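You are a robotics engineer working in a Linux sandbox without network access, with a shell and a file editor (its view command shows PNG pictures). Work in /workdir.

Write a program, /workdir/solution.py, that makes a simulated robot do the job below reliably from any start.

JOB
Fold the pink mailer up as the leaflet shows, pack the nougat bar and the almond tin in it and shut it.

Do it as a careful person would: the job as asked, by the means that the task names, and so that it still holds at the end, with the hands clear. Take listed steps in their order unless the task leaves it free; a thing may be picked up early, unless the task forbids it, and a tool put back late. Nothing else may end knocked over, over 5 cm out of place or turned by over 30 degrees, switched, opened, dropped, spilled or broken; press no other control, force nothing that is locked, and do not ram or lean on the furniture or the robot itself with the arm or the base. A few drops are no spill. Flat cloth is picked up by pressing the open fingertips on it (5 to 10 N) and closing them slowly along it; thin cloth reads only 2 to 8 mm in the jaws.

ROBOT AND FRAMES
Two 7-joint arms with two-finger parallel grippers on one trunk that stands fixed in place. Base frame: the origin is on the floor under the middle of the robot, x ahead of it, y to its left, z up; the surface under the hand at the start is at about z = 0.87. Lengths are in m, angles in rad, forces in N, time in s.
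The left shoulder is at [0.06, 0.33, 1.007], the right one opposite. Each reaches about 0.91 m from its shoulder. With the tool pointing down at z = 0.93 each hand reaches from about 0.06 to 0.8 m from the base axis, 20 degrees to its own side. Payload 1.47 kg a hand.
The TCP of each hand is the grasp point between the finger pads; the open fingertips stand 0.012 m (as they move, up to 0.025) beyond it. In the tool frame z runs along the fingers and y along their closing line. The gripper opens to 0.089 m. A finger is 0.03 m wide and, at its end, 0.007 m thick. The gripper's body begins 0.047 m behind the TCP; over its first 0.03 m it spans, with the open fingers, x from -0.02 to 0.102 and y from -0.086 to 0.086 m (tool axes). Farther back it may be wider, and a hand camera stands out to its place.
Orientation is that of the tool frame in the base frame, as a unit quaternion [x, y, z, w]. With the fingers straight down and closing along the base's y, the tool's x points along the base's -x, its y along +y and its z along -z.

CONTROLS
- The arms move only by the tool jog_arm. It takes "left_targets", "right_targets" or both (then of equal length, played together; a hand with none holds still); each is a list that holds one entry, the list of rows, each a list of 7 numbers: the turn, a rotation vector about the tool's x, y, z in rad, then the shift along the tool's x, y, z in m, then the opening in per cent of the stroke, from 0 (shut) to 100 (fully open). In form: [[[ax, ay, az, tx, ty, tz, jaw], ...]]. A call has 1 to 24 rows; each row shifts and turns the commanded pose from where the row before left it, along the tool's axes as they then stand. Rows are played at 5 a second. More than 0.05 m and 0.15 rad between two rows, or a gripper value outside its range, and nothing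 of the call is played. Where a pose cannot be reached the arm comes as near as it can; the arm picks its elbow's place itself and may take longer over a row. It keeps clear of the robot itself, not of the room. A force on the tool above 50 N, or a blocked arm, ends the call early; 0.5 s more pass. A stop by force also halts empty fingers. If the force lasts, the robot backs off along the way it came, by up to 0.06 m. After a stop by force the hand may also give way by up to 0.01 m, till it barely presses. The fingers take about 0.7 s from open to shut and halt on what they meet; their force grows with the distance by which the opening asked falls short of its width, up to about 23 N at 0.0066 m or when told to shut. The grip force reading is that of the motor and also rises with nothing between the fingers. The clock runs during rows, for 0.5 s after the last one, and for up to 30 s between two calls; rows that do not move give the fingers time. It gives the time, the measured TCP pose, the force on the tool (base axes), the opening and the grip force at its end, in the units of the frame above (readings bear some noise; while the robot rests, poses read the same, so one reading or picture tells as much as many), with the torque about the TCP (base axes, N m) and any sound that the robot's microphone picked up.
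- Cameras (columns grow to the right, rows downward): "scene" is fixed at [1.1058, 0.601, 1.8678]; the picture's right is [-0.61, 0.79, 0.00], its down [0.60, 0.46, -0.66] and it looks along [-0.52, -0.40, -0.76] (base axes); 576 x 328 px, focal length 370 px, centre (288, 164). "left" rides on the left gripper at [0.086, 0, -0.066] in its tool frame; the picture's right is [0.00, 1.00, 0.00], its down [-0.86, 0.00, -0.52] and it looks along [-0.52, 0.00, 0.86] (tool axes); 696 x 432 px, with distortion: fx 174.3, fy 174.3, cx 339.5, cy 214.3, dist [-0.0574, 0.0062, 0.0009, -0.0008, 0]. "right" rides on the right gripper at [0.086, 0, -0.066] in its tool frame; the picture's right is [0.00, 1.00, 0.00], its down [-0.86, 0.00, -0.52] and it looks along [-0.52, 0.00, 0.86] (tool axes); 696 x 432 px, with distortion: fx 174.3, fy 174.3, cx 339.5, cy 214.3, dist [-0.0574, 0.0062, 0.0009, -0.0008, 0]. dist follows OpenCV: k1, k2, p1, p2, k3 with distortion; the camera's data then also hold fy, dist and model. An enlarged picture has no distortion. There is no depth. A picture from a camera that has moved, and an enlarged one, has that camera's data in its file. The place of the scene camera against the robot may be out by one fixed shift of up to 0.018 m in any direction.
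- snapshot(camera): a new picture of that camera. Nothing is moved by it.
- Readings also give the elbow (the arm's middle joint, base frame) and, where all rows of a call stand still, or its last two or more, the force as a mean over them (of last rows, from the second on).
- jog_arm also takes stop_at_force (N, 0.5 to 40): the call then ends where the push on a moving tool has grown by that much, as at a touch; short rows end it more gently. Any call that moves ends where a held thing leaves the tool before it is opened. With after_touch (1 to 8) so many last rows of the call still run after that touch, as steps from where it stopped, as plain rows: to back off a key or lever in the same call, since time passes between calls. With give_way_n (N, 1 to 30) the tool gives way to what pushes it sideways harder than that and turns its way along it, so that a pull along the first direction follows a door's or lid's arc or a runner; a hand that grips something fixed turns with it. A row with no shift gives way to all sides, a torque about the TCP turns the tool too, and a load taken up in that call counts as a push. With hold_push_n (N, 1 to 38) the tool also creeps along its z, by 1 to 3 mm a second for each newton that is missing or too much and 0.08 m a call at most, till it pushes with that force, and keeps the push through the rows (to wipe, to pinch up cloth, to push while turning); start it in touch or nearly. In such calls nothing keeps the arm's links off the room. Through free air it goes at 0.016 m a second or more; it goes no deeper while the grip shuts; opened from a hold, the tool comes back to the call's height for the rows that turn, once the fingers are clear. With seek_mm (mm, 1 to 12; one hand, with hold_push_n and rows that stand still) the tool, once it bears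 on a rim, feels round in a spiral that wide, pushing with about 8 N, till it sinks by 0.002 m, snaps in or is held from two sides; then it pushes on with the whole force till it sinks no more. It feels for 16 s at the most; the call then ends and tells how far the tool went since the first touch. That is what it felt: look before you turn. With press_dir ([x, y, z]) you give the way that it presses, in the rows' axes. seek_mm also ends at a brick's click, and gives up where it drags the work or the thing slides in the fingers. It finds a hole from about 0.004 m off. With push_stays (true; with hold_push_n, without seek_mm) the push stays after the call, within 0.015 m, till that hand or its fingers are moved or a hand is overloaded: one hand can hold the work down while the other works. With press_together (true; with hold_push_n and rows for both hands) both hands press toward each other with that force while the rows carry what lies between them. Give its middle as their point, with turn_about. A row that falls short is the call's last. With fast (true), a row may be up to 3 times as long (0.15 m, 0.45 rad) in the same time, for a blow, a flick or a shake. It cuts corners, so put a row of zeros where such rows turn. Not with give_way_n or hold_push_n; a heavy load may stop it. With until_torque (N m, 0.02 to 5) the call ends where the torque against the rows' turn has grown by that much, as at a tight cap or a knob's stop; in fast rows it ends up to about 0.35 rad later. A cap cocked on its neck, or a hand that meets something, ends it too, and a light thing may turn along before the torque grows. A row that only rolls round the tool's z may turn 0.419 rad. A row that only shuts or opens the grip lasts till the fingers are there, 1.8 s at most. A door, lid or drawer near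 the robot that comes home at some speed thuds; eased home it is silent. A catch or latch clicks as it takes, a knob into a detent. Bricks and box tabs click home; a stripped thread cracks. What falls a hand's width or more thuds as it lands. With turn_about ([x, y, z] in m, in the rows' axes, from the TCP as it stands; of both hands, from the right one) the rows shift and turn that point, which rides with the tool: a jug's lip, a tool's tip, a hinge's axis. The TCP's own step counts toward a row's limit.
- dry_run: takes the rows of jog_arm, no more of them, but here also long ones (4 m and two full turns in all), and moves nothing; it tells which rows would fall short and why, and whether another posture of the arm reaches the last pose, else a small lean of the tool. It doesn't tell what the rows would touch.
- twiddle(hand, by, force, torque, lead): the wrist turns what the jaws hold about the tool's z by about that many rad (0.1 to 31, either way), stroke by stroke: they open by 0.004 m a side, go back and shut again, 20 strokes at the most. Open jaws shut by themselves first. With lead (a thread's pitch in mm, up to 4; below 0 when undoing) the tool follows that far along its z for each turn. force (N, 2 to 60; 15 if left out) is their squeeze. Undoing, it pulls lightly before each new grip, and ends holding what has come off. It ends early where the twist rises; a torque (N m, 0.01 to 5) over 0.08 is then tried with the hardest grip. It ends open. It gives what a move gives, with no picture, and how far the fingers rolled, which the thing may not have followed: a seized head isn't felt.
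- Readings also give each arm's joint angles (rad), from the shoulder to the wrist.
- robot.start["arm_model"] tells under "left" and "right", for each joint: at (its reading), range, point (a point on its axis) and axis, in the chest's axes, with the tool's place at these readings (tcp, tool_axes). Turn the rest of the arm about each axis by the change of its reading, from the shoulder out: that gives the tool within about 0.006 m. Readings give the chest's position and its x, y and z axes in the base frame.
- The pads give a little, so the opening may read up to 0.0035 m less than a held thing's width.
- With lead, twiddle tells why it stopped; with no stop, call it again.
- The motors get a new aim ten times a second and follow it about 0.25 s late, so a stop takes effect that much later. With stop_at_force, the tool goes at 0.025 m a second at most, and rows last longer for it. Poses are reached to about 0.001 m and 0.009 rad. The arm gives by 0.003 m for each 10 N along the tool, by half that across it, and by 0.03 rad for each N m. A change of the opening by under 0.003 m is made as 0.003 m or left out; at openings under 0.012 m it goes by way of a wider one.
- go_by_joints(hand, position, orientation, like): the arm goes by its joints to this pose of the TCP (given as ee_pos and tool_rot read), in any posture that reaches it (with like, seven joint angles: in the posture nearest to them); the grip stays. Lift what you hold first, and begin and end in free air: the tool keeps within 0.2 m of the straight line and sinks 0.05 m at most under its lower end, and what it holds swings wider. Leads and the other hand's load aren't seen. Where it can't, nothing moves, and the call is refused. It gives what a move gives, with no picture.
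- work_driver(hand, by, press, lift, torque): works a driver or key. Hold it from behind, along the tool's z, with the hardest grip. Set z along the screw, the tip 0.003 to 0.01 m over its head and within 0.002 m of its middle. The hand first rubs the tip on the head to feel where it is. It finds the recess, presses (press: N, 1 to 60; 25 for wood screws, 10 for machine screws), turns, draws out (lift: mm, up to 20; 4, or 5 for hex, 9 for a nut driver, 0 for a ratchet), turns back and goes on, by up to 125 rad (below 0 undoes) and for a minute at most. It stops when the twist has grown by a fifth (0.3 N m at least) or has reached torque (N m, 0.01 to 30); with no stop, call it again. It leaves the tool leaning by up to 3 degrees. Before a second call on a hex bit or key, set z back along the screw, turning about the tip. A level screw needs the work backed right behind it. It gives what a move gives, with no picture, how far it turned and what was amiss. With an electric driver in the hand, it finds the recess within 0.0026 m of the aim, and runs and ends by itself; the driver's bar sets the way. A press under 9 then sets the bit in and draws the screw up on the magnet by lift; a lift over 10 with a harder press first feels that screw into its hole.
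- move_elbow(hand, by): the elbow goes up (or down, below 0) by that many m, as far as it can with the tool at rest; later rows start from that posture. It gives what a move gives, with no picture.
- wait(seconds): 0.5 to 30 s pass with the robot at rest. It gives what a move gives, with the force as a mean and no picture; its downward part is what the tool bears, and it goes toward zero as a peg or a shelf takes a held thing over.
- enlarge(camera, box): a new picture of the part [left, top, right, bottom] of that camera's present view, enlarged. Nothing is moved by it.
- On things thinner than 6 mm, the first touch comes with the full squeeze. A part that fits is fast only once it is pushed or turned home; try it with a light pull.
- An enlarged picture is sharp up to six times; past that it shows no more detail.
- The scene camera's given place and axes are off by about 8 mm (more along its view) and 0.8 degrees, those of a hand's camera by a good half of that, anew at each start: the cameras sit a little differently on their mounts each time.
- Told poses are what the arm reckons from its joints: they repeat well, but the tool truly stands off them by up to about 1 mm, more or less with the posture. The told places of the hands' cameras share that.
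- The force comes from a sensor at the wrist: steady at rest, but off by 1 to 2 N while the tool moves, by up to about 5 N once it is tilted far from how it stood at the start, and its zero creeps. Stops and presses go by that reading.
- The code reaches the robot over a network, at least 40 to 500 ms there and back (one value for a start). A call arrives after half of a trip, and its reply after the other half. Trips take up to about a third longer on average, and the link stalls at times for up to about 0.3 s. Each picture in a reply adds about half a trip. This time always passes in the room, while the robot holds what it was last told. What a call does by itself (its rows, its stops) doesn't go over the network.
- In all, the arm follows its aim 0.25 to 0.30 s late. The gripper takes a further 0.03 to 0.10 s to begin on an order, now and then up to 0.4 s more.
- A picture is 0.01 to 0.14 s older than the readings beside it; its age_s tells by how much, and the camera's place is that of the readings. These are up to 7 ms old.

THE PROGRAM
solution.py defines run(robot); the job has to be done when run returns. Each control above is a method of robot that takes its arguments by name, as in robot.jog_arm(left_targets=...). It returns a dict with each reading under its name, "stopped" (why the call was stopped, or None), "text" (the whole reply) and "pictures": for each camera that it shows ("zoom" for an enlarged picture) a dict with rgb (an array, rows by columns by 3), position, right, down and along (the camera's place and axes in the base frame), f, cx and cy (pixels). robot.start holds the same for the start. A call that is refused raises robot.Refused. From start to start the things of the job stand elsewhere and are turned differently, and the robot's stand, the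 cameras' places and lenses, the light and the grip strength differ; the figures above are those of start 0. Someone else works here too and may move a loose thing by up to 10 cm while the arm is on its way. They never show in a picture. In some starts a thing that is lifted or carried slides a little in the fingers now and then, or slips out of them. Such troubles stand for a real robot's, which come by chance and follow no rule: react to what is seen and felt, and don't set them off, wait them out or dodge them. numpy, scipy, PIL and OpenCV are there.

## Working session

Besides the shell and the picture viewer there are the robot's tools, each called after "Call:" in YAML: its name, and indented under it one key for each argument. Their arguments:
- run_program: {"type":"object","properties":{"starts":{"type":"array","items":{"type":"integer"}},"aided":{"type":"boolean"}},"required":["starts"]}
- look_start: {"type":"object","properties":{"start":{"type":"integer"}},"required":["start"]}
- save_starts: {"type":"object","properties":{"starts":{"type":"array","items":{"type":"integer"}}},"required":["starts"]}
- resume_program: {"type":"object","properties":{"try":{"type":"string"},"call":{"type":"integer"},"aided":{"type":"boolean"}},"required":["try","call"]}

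Start 0 reads:
time_s: 0.0
left_ee_pos: [0.3222, 0.6332, 1.194]
left_tool_rot: [0.0, 1.0, 0.0, 0.0]
left_ft_force: [0.0, 0.0, 0.0]
left_moment: [0.0, 0.0, 0.0]
left_opening: 0.0889
left_finger_force: 0.0
left_joint angles: [-0.749, -0.175, -0.093, 1.567, -0.016, 1.747, 2.3]
left_elbow: [0.0571, 0.3341, 1.305]
right_ee_pos: [0.4727, -0.6398, 1.1666]
right_tool_rot: [0.0, 1.0, 0.0, 0.0]
right_ft_force: [0.0, 0.0, 0.0]
right_moment: [0.0, 0.0, 0.0]
right_opening: 0.0889
right_finger_force: 0.0
right_joint angles: [-0.37, 0.229, -0.344, 1.19, 0.077, 1.735, 2.449]
right_elbow: [0.16, -0.3881, 1.2811]
chest position: [-0.0, -0.0001, 1.007]
chest axes: [[1.0, 0.0, 0.0], [0.0, 1.0, 0.0], [0.0, 0.0, 1.0]]
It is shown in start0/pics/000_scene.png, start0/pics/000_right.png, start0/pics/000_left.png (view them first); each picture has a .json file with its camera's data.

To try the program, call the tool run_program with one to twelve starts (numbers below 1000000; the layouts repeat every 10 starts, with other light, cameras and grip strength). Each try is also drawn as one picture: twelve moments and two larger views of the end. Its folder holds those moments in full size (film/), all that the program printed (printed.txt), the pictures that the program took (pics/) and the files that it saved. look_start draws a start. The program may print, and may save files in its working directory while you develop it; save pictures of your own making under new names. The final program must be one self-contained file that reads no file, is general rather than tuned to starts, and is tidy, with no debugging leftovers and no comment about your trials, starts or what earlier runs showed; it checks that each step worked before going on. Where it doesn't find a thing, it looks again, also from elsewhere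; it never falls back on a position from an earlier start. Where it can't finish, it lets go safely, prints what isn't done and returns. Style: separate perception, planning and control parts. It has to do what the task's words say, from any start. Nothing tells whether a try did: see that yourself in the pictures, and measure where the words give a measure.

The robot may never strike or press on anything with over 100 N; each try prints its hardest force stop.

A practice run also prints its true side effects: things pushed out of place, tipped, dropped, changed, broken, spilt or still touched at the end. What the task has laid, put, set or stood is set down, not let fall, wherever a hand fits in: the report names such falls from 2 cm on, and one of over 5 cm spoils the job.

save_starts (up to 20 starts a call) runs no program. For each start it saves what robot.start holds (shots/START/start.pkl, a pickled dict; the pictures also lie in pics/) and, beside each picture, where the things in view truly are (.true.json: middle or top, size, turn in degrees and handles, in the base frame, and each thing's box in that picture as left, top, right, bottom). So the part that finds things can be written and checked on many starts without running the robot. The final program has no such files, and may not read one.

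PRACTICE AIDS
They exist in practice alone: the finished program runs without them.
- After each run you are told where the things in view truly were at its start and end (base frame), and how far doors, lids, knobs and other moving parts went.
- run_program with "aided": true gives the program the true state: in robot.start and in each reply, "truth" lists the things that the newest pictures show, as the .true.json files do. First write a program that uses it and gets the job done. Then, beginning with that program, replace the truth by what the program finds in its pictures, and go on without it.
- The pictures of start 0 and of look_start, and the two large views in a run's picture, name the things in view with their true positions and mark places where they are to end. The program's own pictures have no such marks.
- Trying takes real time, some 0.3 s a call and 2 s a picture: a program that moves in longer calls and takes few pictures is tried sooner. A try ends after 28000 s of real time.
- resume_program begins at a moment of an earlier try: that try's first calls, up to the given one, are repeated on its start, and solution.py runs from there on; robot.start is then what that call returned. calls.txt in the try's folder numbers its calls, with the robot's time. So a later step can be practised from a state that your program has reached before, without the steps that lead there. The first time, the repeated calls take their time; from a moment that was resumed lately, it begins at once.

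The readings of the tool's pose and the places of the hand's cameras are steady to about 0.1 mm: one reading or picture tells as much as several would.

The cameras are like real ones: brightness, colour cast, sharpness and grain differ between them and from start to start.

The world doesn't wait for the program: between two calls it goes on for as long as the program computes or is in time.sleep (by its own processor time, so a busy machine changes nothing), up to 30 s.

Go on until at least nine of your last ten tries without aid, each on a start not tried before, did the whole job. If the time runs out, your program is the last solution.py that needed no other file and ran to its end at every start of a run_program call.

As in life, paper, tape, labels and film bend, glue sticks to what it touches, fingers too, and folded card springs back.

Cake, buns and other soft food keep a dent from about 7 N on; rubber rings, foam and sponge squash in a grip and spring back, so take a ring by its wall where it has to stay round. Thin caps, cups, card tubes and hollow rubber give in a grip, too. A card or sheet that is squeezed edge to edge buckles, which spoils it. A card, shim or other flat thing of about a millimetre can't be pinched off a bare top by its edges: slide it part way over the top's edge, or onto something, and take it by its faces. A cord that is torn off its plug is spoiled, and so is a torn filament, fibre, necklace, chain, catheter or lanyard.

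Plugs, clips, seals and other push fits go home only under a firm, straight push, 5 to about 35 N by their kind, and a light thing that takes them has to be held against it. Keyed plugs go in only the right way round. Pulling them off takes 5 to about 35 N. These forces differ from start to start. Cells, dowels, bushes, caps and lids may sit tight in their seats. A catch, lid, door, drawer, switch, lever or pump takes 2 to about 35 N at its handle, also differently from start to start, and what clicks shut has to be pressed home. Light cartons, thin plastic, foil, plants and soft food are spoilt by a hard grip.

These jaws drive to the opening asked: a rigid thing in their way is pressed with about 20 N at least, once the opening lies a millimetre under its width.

```bash
cd /workdir; ls -laR . | head -50; nproc; free -g; python3 --version
```

```text
.:
total 16
drwxr-xr-x  4 agent agent 4096 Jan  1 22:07 .
drwxr-xr-x 22 root  root  4096 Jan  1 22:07 ..
drwxr-xr-x  2 agent agent 4096 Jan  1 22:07 pics
drwxr-xr-x  3 agent agent 4096 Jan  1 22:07 start0

./pics:
total 8
drwxr-xr-x 2 agent agent 4096 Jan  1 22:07 .
drwxr-xr-x 4 agent agent 4096 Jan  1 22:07 ..

./start0:
total 12
drwxr-xr-x 3 agent agent 4096 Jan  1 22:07 .
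drwxr-xr-x 4 agent agent 4096 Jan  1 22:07 ..
drwxr-xr-x 2 agent agent 4096 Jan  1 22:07 pics

./start0/pics:
total 1100
drwxr-xr-x 2 agent agent   4096 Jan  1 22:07 .
drwxr-xr-x 3 agent agent   4096 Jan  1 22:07 ..
-rw-r--r-- 1 agent agent    275 Jan  1  1970 000_left.json
-rw-r--r-- 1 agent agent 392058 Jan  1  1970 000_left.png
-rw-r--r-- 1 agent agent    276 Jan  1  1970 000_right.json
-rw-r--r-- 1 agent agent 372455 Jan  1  1970 000_right.png
-rw-r--r-- 1 agent agent    196 Jan  1  1970 000_scene.json
-rw-r--r-- 1 agent agent 339435 Jan  1  1970 000_scene.png
2
               total        used        free      shared  buff/cache   available
Mem:               3           0           3           0           0           3
Swap:              0           0           0
Python 3.13.15
```

View /workdir/start0/pics/000_scene.png

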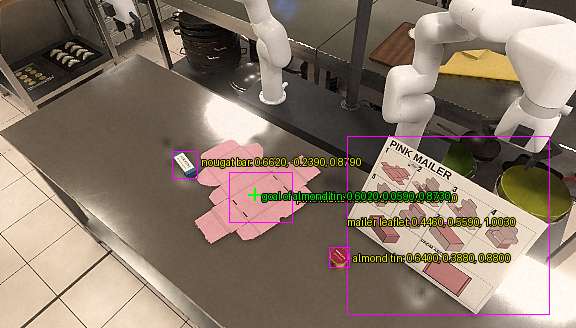

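View /workdir/start0/pics/000_right.png

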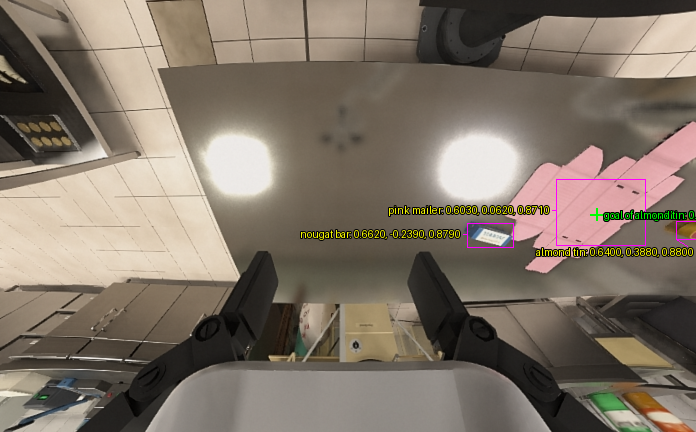

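View /workdir/start0/pics/000_left.png

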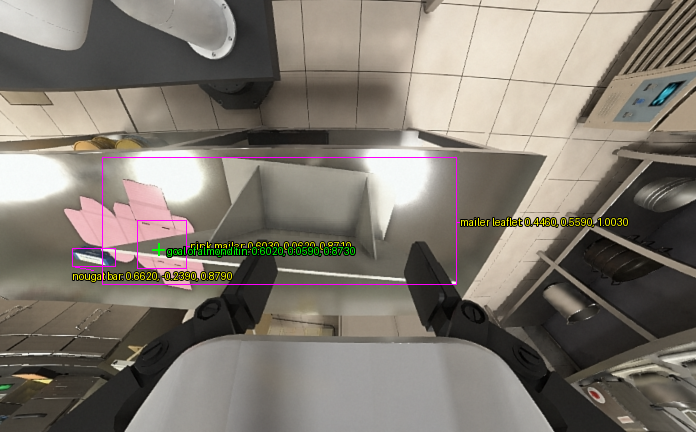

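```bash
cd /workdir; cat start0/pics/*.json; cat > solution.py <<'EOF'
import numpy as np
def run(robot):
    s = robot.start
    for k, v in s.items():
        if k != 'pictures':
            print(k, ':', v)
    for k, v in s['pictures'].items():
        print(k, {a: b for a, b in v.items() if a != 'rgb'})
    r = robot.enlarge(camera='scene', box=[340, 130, 560, 320])
    print(r['text'])
    print({a: b for a, b in r['pictures']['zoom'].items() if a != 'rgb'}, r['pictures']['zoom']['rgb'].shape)
    robot.enlarge(camera='scene', box=[370, 135, 466, 200])
    robot.enlarge(camera='scene', box=[440, 160, 540, 230])
    robot.enlarge(camera='scene', box=[350, 185, 446, 255])
    robot.enlarge(camera='scene', box=[425, 205, 525, 275])
    robot.enlarge(camera='scene', box=[400, 240, 500, 315])
    robot.enlarge(camera='scene', box=[165, 130, 335, 260])
EOF
```

```text
{"position": [0.236, 0.6337, 1.2609], "right": [-0.0001, 1.0, -0.0011], "down": [0.8569, 0.0007, 0.5154], "along": [0.5154, -0.0009, -0.8569], "f": 174.3, "cx": 339.5, "cy": 214.3, "fy": 174.3, "dist": [-0.0574, 0.0062, 0.0009, -0.0008, 0], "model": "radial", "age_s": 0.053}{"position": [0.3878, -0.6389, 1.2328], "right": [0.001, 1.0, -0.0012], "down": [0.8569, -0.0003, 0.5155], "along": [0.5155, -0.0016, -0.8569], "f": 174.3, "cx": 339.5, "cy": 214.3, "fy": 174.3, "dist": [-0.0574, 0.0062, 0.0009, -0.0008, 0], "model": "radial", "age_s": 0.036}{"position": [1.1058, 0.601, 1.8678], "right": [-0.6094, 0.7929, 0.0], "down": [0.5986, 0.4601, -0.6558], "along": [-0.5199, -0.3996, -0.755], "f": 370.4, "cx": 288.0, "cy": 164.0, "age_s": 0.056}
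```

Call:
run_program:
  starts: [0]
  aided: true

```text
start 0: the program ran to its end; ended at 1 s after 7 calls; force stops 0; side effects: none; picture: runs/001_start0/film.png
truly, at the start (base frame, m): pink mailer middle [0.603, 0.062, 0.871], turned 165.0 degrees; nougat bar middle [0.662, -0.239, 0.879], turned 75.0 degrees; pink mailer inside top [0.602, 0.059, 0.873], turned 165.0 degrees; almond tin middle [0.64, 0.388, 0.88], turned 77.0 degrees; mailer leaflet middle [0.446, 0.559, 1.003], turned 84.0 degrees
truly, at the end (base frame, m): pink mailer middle [0.603, 0.062, 0.871], turned 165.0 degrees; nougat bar middle [0.662, -0.239, 0.879], turned 75.0 degrees; pink mailer inside top [0.602, 0.059, 0.873], turned 165.0 degrees; almond tin middle [0.64, 0.388, 0.88], turned 77.0 degrees; mailer leaflet middle [0.446, 0.559, 1.003], turned 84.0 degrees
, 0.2886], [0.0572, 0.334, 0.2976], [0.2717, 0.5764, 0.4339], [0.2717, 0.5764, 0.4339], [0.3223, 0.6331, 0.3369]], 'axis': [[0.0, 0.0, -1.0], [-0.6812, 0.7321, 0.0], [0.1269, 0.1181, -0.9849], [-0.7444, 0.6676, -0.0159], [-0.6553, -0.7348, -0.1752], [-0.7464, 0.6656, 0.0001], [0.0002, 0.0001, 1.0]], 'slides': [False, False, False, False, False, False, False], 'tcp': [0.3222, 0.6331, 0.1871], 'tool_axes': [[-1.0, -0.0008, 0.0002], [-0.0008, 1.0, -0.0001], [-0.0002, -0.0001, -1.0]]}, 'right': {'at': [-0.37071, 0.22881, -0.34331, 1.19031, 0.07732, 1.73503, 2.44887], 'range': [[-3.05433, 3.05433], [-2.02458, 2.05949], [-3.05433, 3.05433], [-0.05236, 3.15905], [-3.05433, 3.05433], [-1.65806, 3.10669], [-3.05433, 3.05433]], 'point': [[0.06, -0.33, 0.0], [0.06, -0.33, 0.0], [0.122, -0.3541, 0.2854], [0.1604, -0.388, 0.2741], [0.4145, -0.5912, 0.4064], [0.4145, -0.5912, 0.4064], [0.4729, -0.6397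, 0.3094]], 'axis': [[0.0, 0.0, 1.0], [0.3622, 0.9321, 0.0], [0.2114, -0.0822, 0.9739], [0.6467, 0.7589, -0.0764], [0.759, -0.6303, 0.1634], [0.6389, 0.7693, -0.0002], [-0.0002, -0.0001, -1.0]], 'slides': [False, False, False, False, False, False, False], 'tcp': [0.4729, -0.6398, 0.1596], 'tool_axes': [[-1.0, 0.0004, 0.0002], [0.0004, 1.0, -0.0001], [-0.0002, -0.0001, -1.0]]}}
scene {'position': array([1.1058, 0.601 , 1.8678]), 'right': array([-0.6094,  0.7929,  0.    ]), 'down': array([ 0.5986,  0.4601, -0.6558]), 'along': array([-0.5199, -0.3996, -0.755 ]), 'f': 370.4, 'cx': 288.0, 'cy': 164.0, 'age_s': 0.056}
right {'position': array([ 0.3878, -0.6389,  1.2328]), 'right': array([ 0.001 ,  1.    , -0.0012]), 'down': array([ 8.569e-01, -3.000e-04,  5.155e-01]), 'along': array([ 0.5155, -0.0016, -0.8569]), 'f': 174.3, 'cx': 339.5, 'cy': 214.3, 'fy': 174.3, 'dist': array([-0.0574,  0.0062,  0.0009, -0.0008,  0.    ]), 'model': 'radial', 'age_s': 0.036}
left {'position': array([0.236 , 0.6337, 1.2609]), 'right': array([-1.0e-04,  1.0e+00, -1.1e-03]), 'down': array([8.569e-01, 7.000e-04, 5.154e-01]), 'along': array([ 0.5154, -0.0009, -0.8569]), 'f': 174.3, 'cx': 339.5, 'cy': 214.3, 'fy': 174.3, 'dist': array([-0.0574,  0.0062,  0.0009, -0.0008,  0.    ]), 'model': 'radial', 'age_s': 0.053}
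1.73 times; it has an f, cx and cy of its own
{'position': array([1.1058, 0.601 , 1.8678]), 'right': array([-0.6094,  0.7929,  0.    ]), 'down': array([ 0.5986,  0.4601, -0.6558]), 'along': array([-0.5199, -0.3996, -0.755 ]), 'f': 639.5, 'cx': 78.8, 'cy': 58.7, 'age_s': 0.032} (328, 576, 3)
```

Call:
save_starts:
  starts: [0,1,2,3,4,5,6,7,8,9,10,11,12,13,14,15,16,17,18,19]

```text
shots/0: start.pkl, pics/000_scene.true.json, pics/000_right.true.json, pics/000_left.true.json
shots/1: start.pkl, pics/000_scene.true.json, pics/000_right.true.json, pics/000_left.true.json
shots/2: start.pkl, pics/000_scene.true.json, pics/000_right.true.json, pics/000_left.true.json
shots/3: start.pkl, pics/000_scene.true.json, pics/000_right.true.json, pics/000_left.true.json
shots/4: start.pkl, pics/000_scene.true.json, pics/000_right.true.json, pics/000_left.true.json
shots/5: start.pkl, pics/000_scene.true.json, pics/000_right.true.json, pics/000_left.true.json
shots/6: start.pkl, pics/000_scene.true.json, pics/000_right.true.json, pics/000_left.true.json
shots/7: start.pkl, pics/000_scene.true.json, pics/000_right.true.json, pics/000_left.true.json
shots/8: start.pkl, pics/000_scene.true.json, pics/000_right.true.json, pics/000_left.true.json
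shots/9: start.pkl, pics/000_scene.true.json, pics/000_right.true.json, pics/000_left.true.json
shots/10: start.pkl, pics/000_scene.true.json, pics/000_right.true.json, pics/000_left.true.json
shots/11: start.pkl, pics/000_scene.true.json, pics/000_right.true.json, pics/000_left.true.json
shots/12: start.pkl, pics/000_scene.true.json, pics/000_right.true.json, pics/000_left.true.json
shots/13: start.pkl, pics/000_scene.true.json, pics/000_right.true.json, pics/000_left.true.json
shots/14: start.pkl, pics/000_scene.true.json, pics/000_right.true.json, pics/000_left.true.json
shots/15: start.pkl, pics/000_scene.true.json, pics/000_right.true.json, pics/000_left.true.json
shots/16: start.pkl, pics/000_scene.true.json, pics/000_right.true.json, pics/000_left.true.json
shots/17: start.pkl, pics/000_scene.true.json, pics/000_right.true.json, pics/000_left.true.json
shots/18: start.pkl, pics/000_scene.true.json, pics/000_right.true.json, pics/000_left.true.json
shots/19: start.pkl, pics/000_scene.true.json, pics/000_right.true.json, pics/000_left.true.json
```

```bash
cd /workdir; ls -R runs/001_start0; cat runs/001_start0/printed.txt | cut -c1-600; cat runs/001_start0/calls.txt; cat shots/0/pics/000_scene.true.json
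```

```text
runs/001_start0:
calls.txt
film
film.png
pics
printed.txt
solution.py

runs/001_start0/film:
00_0s.png
01_0s.png
02_0s.png
03_0s.png
04_0s.png
05_0s.png
06_1s.png
07_1s.png
08_1s.png
09_1s.png
10_1s.png
11_1s.png

runs/001_start0/pics:
000_left.json
000_left.png
000_right.json
000_right.png
000_scene.json
000_scene.png
001_zoom.json
001_zoom.png
002_zoom.json
002_zoom.png
003_zoom.json
003_zoom.png
004_zoom.json
004_zoom.png
005_zoom.json
005_zoom.png
006_zoom.json
006_zoom.png
007_zoom.json
007_zoom.png
stopped : None
text : time_s: 0.0
left_ee_pos: [0.3222, 0.6332, 1.194]
left_tool_rot: [0.0, 1.0, 0.0, 0.0]
left_ft_force: [0.0, 0.0, 0.0]
left_moment: [0.0, 0.0, 0.0]
left_opening: 0.0889
left_finger_force: 0.0
left_joint angles: [-0.749, -0.175, -0.093, 1.567, -0.016, 1.747, 2.3]
left_elbow: [0.0571, 0.3341, 1.305]
right_ee_pos: [0.4727, -0.6398, 1.1666]
right_tool_rot: [0.0, 1.0, 0.0, 0.0]
right_ft_force: [0.0, 0.0, 0.0]
right_moment: [0.0, 0.0, 0.0]
right_opening: 0.0889
right_finger_force: 0.0
right_joint angles: [-0.37, 0.229, -0.344, 1.19, 0.077, 1.735, 2.449]
right_elbow: [0.16, -0.3881, 1.2811]
chest position: [-0.0, -0.0001, 1.007]
chest axes: [[1.0, 0.0, 0.0], [0.0, 1.0, 0.0], [0.0, 0.0, 1.0]]
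time_s : 0.0
left_ee_pos : [0.3222, 0.6332, 1.194]
left_tool_rot : [0.0, 1.0, 0.0, 0.0]
left_ft_force : [0.0, 0.0, 0.0]
left_moment : [0.0, 0.0, 0.0]
left_opening : 0.0889
left_finger_force : 0.0
left_joint angles : [-0.749, -0.175, -0.093, 1.567, -0.016, 1.747, 2.3]
left_elbow : [0.0571, 0.3341, 1.305]
right_ee_pos : [0.4727, -0.6398, 1.1666]
right_tool_rot : [0.0, 1.0, 0.0, 0.0]
right_ft_force : [0.0, 0.0, 0.0]
right_moment : [0.0, 0.0, 0.0]
right_opening : 0.0889
right_finger_force : 0.0
right_joint angles : [-0.37, 0.229, -0.344, 1.19, 0.077, 1.735, 2.449]
right_elbow : [0.16, -0.3881, 1.2811]
chest position : [-0.0, -0.0001, 1.007]
chest axes : [[1.0, 0.0, 0.0], [0.0, 1.0, 0.0], [0.0, 0.0, 1.0]]
truth : [{'name': 'pink mailer', 'centre': [0.603, 0.062, 0.871], 'size': [0.176, 0.113, 0.003], 'yaw': 165.0, 'tilt': 0, 'foot_top_z': [0.87, 0.873]}, {'name': 'nougat bar', 'centre': [0.662, -0.239, 0.879], 'size': [0.115, 0.036, 0.019], 'yaw': 75.0, 'tilt': 0, 'foot_top_z': [0.87, 0.889]}, {'name': 'pink mailer inside', 'top': [0.602, 0.059, 0.873], 'size': [0.132, 0.086], 'yaw': 165.0}, {'name': 'almond tin', 'centre': [0.64, 0.388, 0.88], 'size': [0.055, 0.055, 0.02], 'yaw': 77.0, 'tilt': 0, 'foot_top_z': [0.87, 0.89]}, {'name': 'mailer leaflet', 'centre': [0.446, 0.559, 1.003], 'size': [
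arm_model : {'left': {'at': [-0.74927, -0.17418, -0.0918, 1.56818, -0.01623, 1.74725, 2.29982], 'range': [[-3.05433, 3.05433], [-2.02458, 2.05949], [-3.05433, 3.05433], [-0.05236, 3.15905], [-3.05433, 3.05433], [-1.65806, 3.10669], [-3.05433, 3.05433]], 'point': [[0.06, 0.33, 0.0], [0.06, 0.33, 0.0], [0.0228, 0.2954, 0.2886], [0.0572, 0.334, 0.2976], [0.2717, 0.5764, 0.4339], [0.2717, 0.5764, 0.4339], [0.3223, 0.6331, 0.3369]], 'axis': [[0.0, 0.0, -1.0], [-0.6812, 0.7321, 0.0], [0.1269, 0.1181, -0.9849], [-0.7444, 0.6676, -0.0159], [-0.6553, -0.7348, -0.1752], [-0.7464, 0.6656, 0.0001], [0.000
scene {'position': array([1.1058, 0.601 , 1.8678]), 'right': array([-0.6094,  0.7929,  0.    ]), 'down': array([ 0.5986,  0.4601, -0.6558]), 'along': array([-0.5199, -0.3996, -0.755 ]), 'f': 370.4, 'cx': 288.0, 'cy': 164.0, 'age_s': 0.056}
right {'position': array([ 0.3878, -0.6389,  1.2328]), 'right': array([ 0.001 ,  1.    , -0.0012]), 'down': array([ 8.569e-01, -3.000e-04,  5.155e-01]), 'along': array([ 0.5155, -0.0016, -0.8569]), 'f': 174.3, 'cx': 339.5, 'cy': 214.3, 'fy': 174.3, 'dist': array([-0.0574,  0.0062,  0.0009, -0.0008,  0.    ]), 'model': 'radial', 'age_s': 0.036}
left {'position': array([0.236 , 0.6337, 1.2609]), 'right': array([-1.0e-04,  1.0e+00, -1.1e-03]), 'down': array([8.569e-01, 7.000e-04, 5.154e-01]), 'along': array([ 0.5154, -0.0009, -0.8569]), 'f': 174.3, 'cx': 339.5, 'cy': 214.3, 'fy': 174.3, 'dist': array([-0.0574,  0.0062,  0.0009, -0.0008,  0.    ]), 'model': 'radial', 'age_s': 0.053}
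1.73 times; it has an f, cx and cy of its own
{'position': array([1.1058, 0.601 , 1.8678]), 'right': array([-0.6094,  0.7929,  0.    ]), 'down': array([ 0.5986,  0.4601, -0.6558]), 'along': array([-0.5199, -0.3996, -0.755 ]), 'f': 639.5, 'cx': 78.8, 'cy': 58.7, 'age_s': 0.032} (328, 576, 3)
1 0.1 s enlarge
2 0.3 s enlarge
3 0.5 s enlarge
4 0.7 s enlarge
5 0.9 s enlarge
6 1.0 s enlarge
7 1.2 s enlarge
{"time_s": 0.0, "things": [{"name": "pink mailer", "centre": [0.603, 0.062, 0.871], "size": [0.176, 0.113, 0.003], "yaw": 165.0, "tilt": 0, "foot_top_z": [0.87, 0.873], "box": [229, 172, 292, 222]}, {"name": "nougat bar", "centre": [0.662, -0.239, 0.879], "size": [0.115, 0.036, 0.019], "yaw": 75.0, "tilt": 0, "foot_top_z": [0.87, 0.889], "box": [172, 151, 197, 178]}, {"name": "pink mailer inside", "top": [0.602, 0.059, 0.873], "size": [0.132, 0.086], "yaw": 165.0}, {"name": "almond tin", "centre": [0.64, 0.388, 0.88], "size": [0.055, 0.055, 0.02], "yaw": 77.0, "tilt": 0, "foot_top_z": [0.87, 0.89], "box": [329, 247, 349, 267]}, {"name": "mailer leaflet", "centre": [0.446, 0.559, 1.003], "size": [0.42, 0.193, 0.265], "yaw": 84.0, "tilt": 0, "foot_top_z": [0.87, 1.135], "box": [347, 136, 549, 314]}]}
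```

View /workdir/runs/001_start0/film.png

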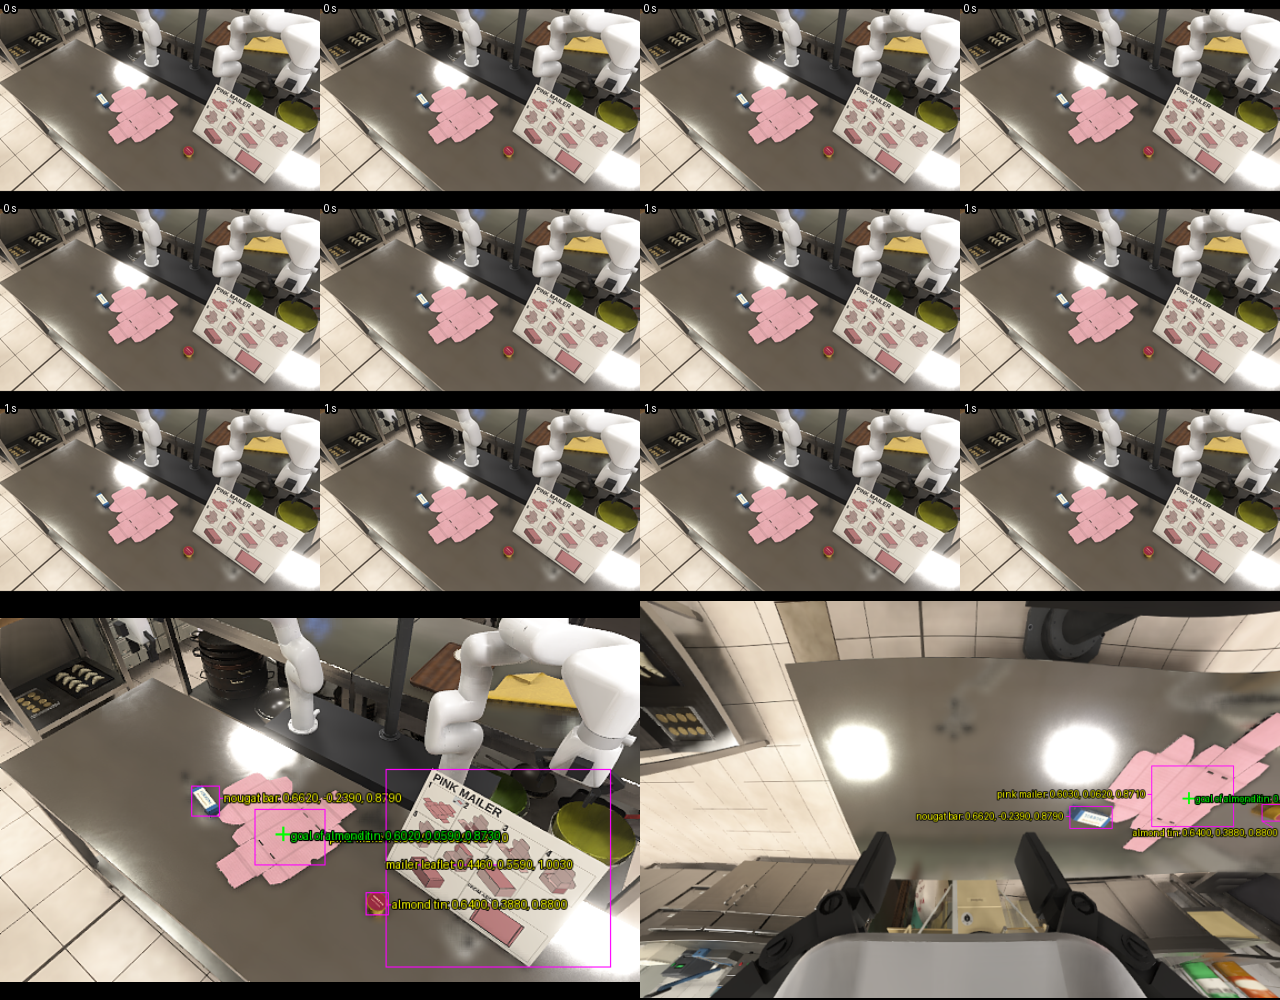

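View /workdir/runs/001_start0/pics/001_zoom.png

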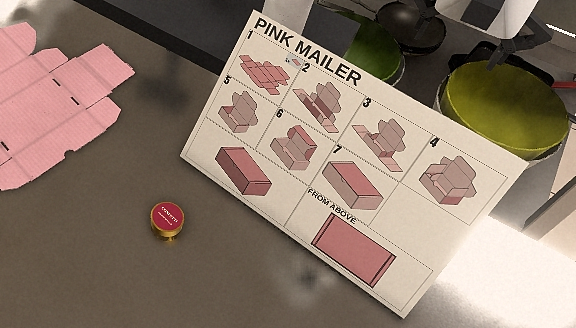

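View /workdir/runs/001_start0/pics/002_zoom.png

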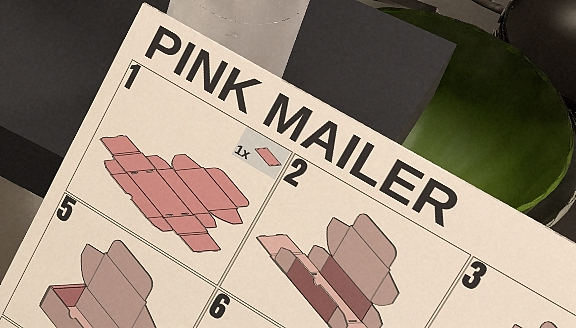

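View /workdir/runs/001_start0/pics/003_zoom.png

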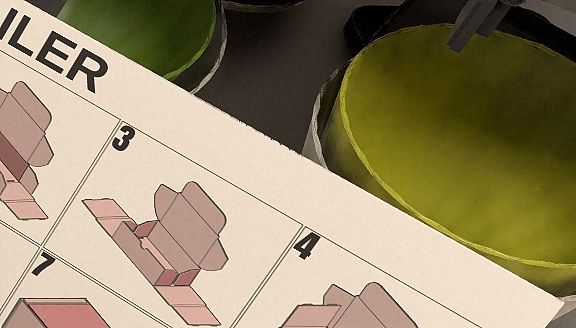

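View /workdir/runs/001_start0/pics/004_zoom.png

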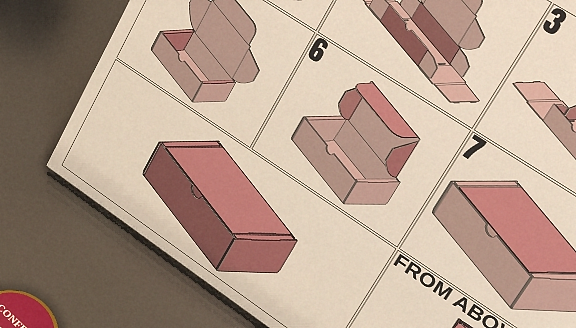

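View /workdir/runs/001_start0/pics/005_zoom.png

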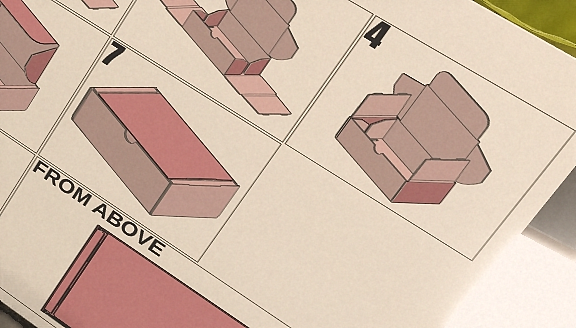

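View /workdir/runs/001_start0/pics/006_zoom.png

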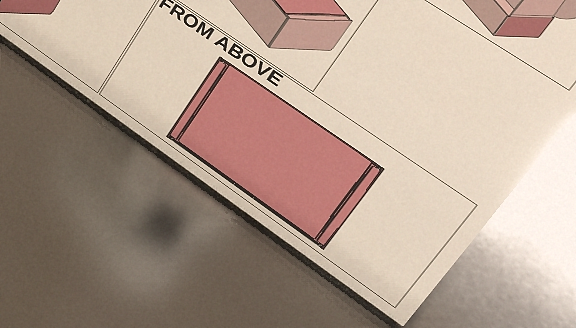

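View /workdir/runs/001_start0/pics/007_zoom.png

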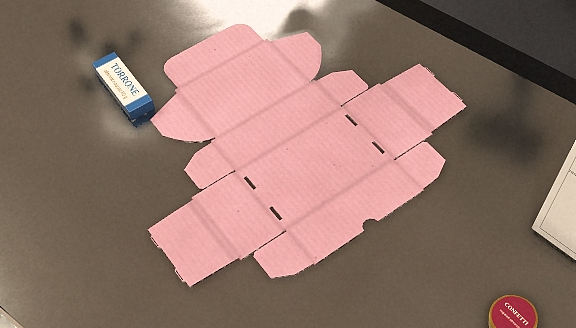

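```bash
cd /workdir; cat > /tmp/m.py <<'EOF'
import json, pickle, numpy as np
from PIL import Image
ims=[]
for s in range(20):
    t=json.load(open(f'shots/{s}/pics/000_scene.true.json'))
    st=pickle.load(open(f'shots/{s}/start.pkl','rb'))
    print(s, 'L',st['left_ee_pos'],'R',st['right_ee_pos'], 'chest',st['chest position'], st['pictures']['scene']['position'], st['pictures']['scene']['f'], st['pictures']['left']['f'])
    for x in t['things']:
        print('    ',x['name'],x.get('centre',x.get('top')),x['size'],x['yaw'])
    ims.append(np.array(Image.open(f'shots/{s}/pics/000_scene.png').convert('RGB')))
def grid(ims,n):
    return np.vstack([np.hstack(ims[i:i+n]) for i in range(0,len(ims),n)])
Image.fromarray(grid(ims[:10]+ims[10:12],3)).save('/tmp/g.png')
EOF
python3 /tmp/m.py; pip list 2>/dev/null
```

```text
0 L [0.3222, 0.6332, 1.194] R [0.4727, -0.6398, 1.1666] chest [-0.0, -0.0001, 1.007] [1.1058 0.601  1.8678] 370.4 174.3
     pink mailer [0.603, 0.062, 0.871] [0.176, 0.113, 0.003] 165.0
     nougat bar [0.662, -0.239, 0.879] [0.115, 0.036, 0.019] 75.0
     pink mailer inside [0.602, 0.059, 0.873] [0.132, 0.086] 165.0
     almond tin [0.64, 0.388, 0.88] [0.055, 0.055, 0.02] 77.0
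     mailer leaflet [0.446, 0.559, 1.003] [0.42, 0.193, 0.265] 84.0
1 L [0.3249, 0.6306, 1.138] R [0.3812, -0.0905, 1.1853] chest [-0.0002, 0.0, 1.0072] [ 1.0993 -0.3417  1.5861] 366.3 174.3
     pink mailer [0.524, 0.031, 0.871] [0.176, 0.113, 0.003] 9.0
     nougat bar [0.583, -0.24, 0.879] [0.115, 0.036, 0.019] 17.0
     pink mailer inside [0.524, 0.035, 0.873] [0.132, 0.086] 9.0
     almond tin [0.583, 0.416, 0.88] [0.055, 0.055, 0.02] 118.0
     mailer leaflet [0.418, 0.545, 1.003] [0.42, 0.193, 0.265] 94.0Traceback (most recent call last):
  File "/tmp/m.py", line 9, in <module>
    print('    ',x['name'],x.get('centre',x.get('top')),x['size'],x['yaw'])
                                                        ~^^^^^^^^
KeyError: 'size'
```

View /tmp/g.png

```text
The path /tmp/g.png does not exist. Please provide a valid path.
```

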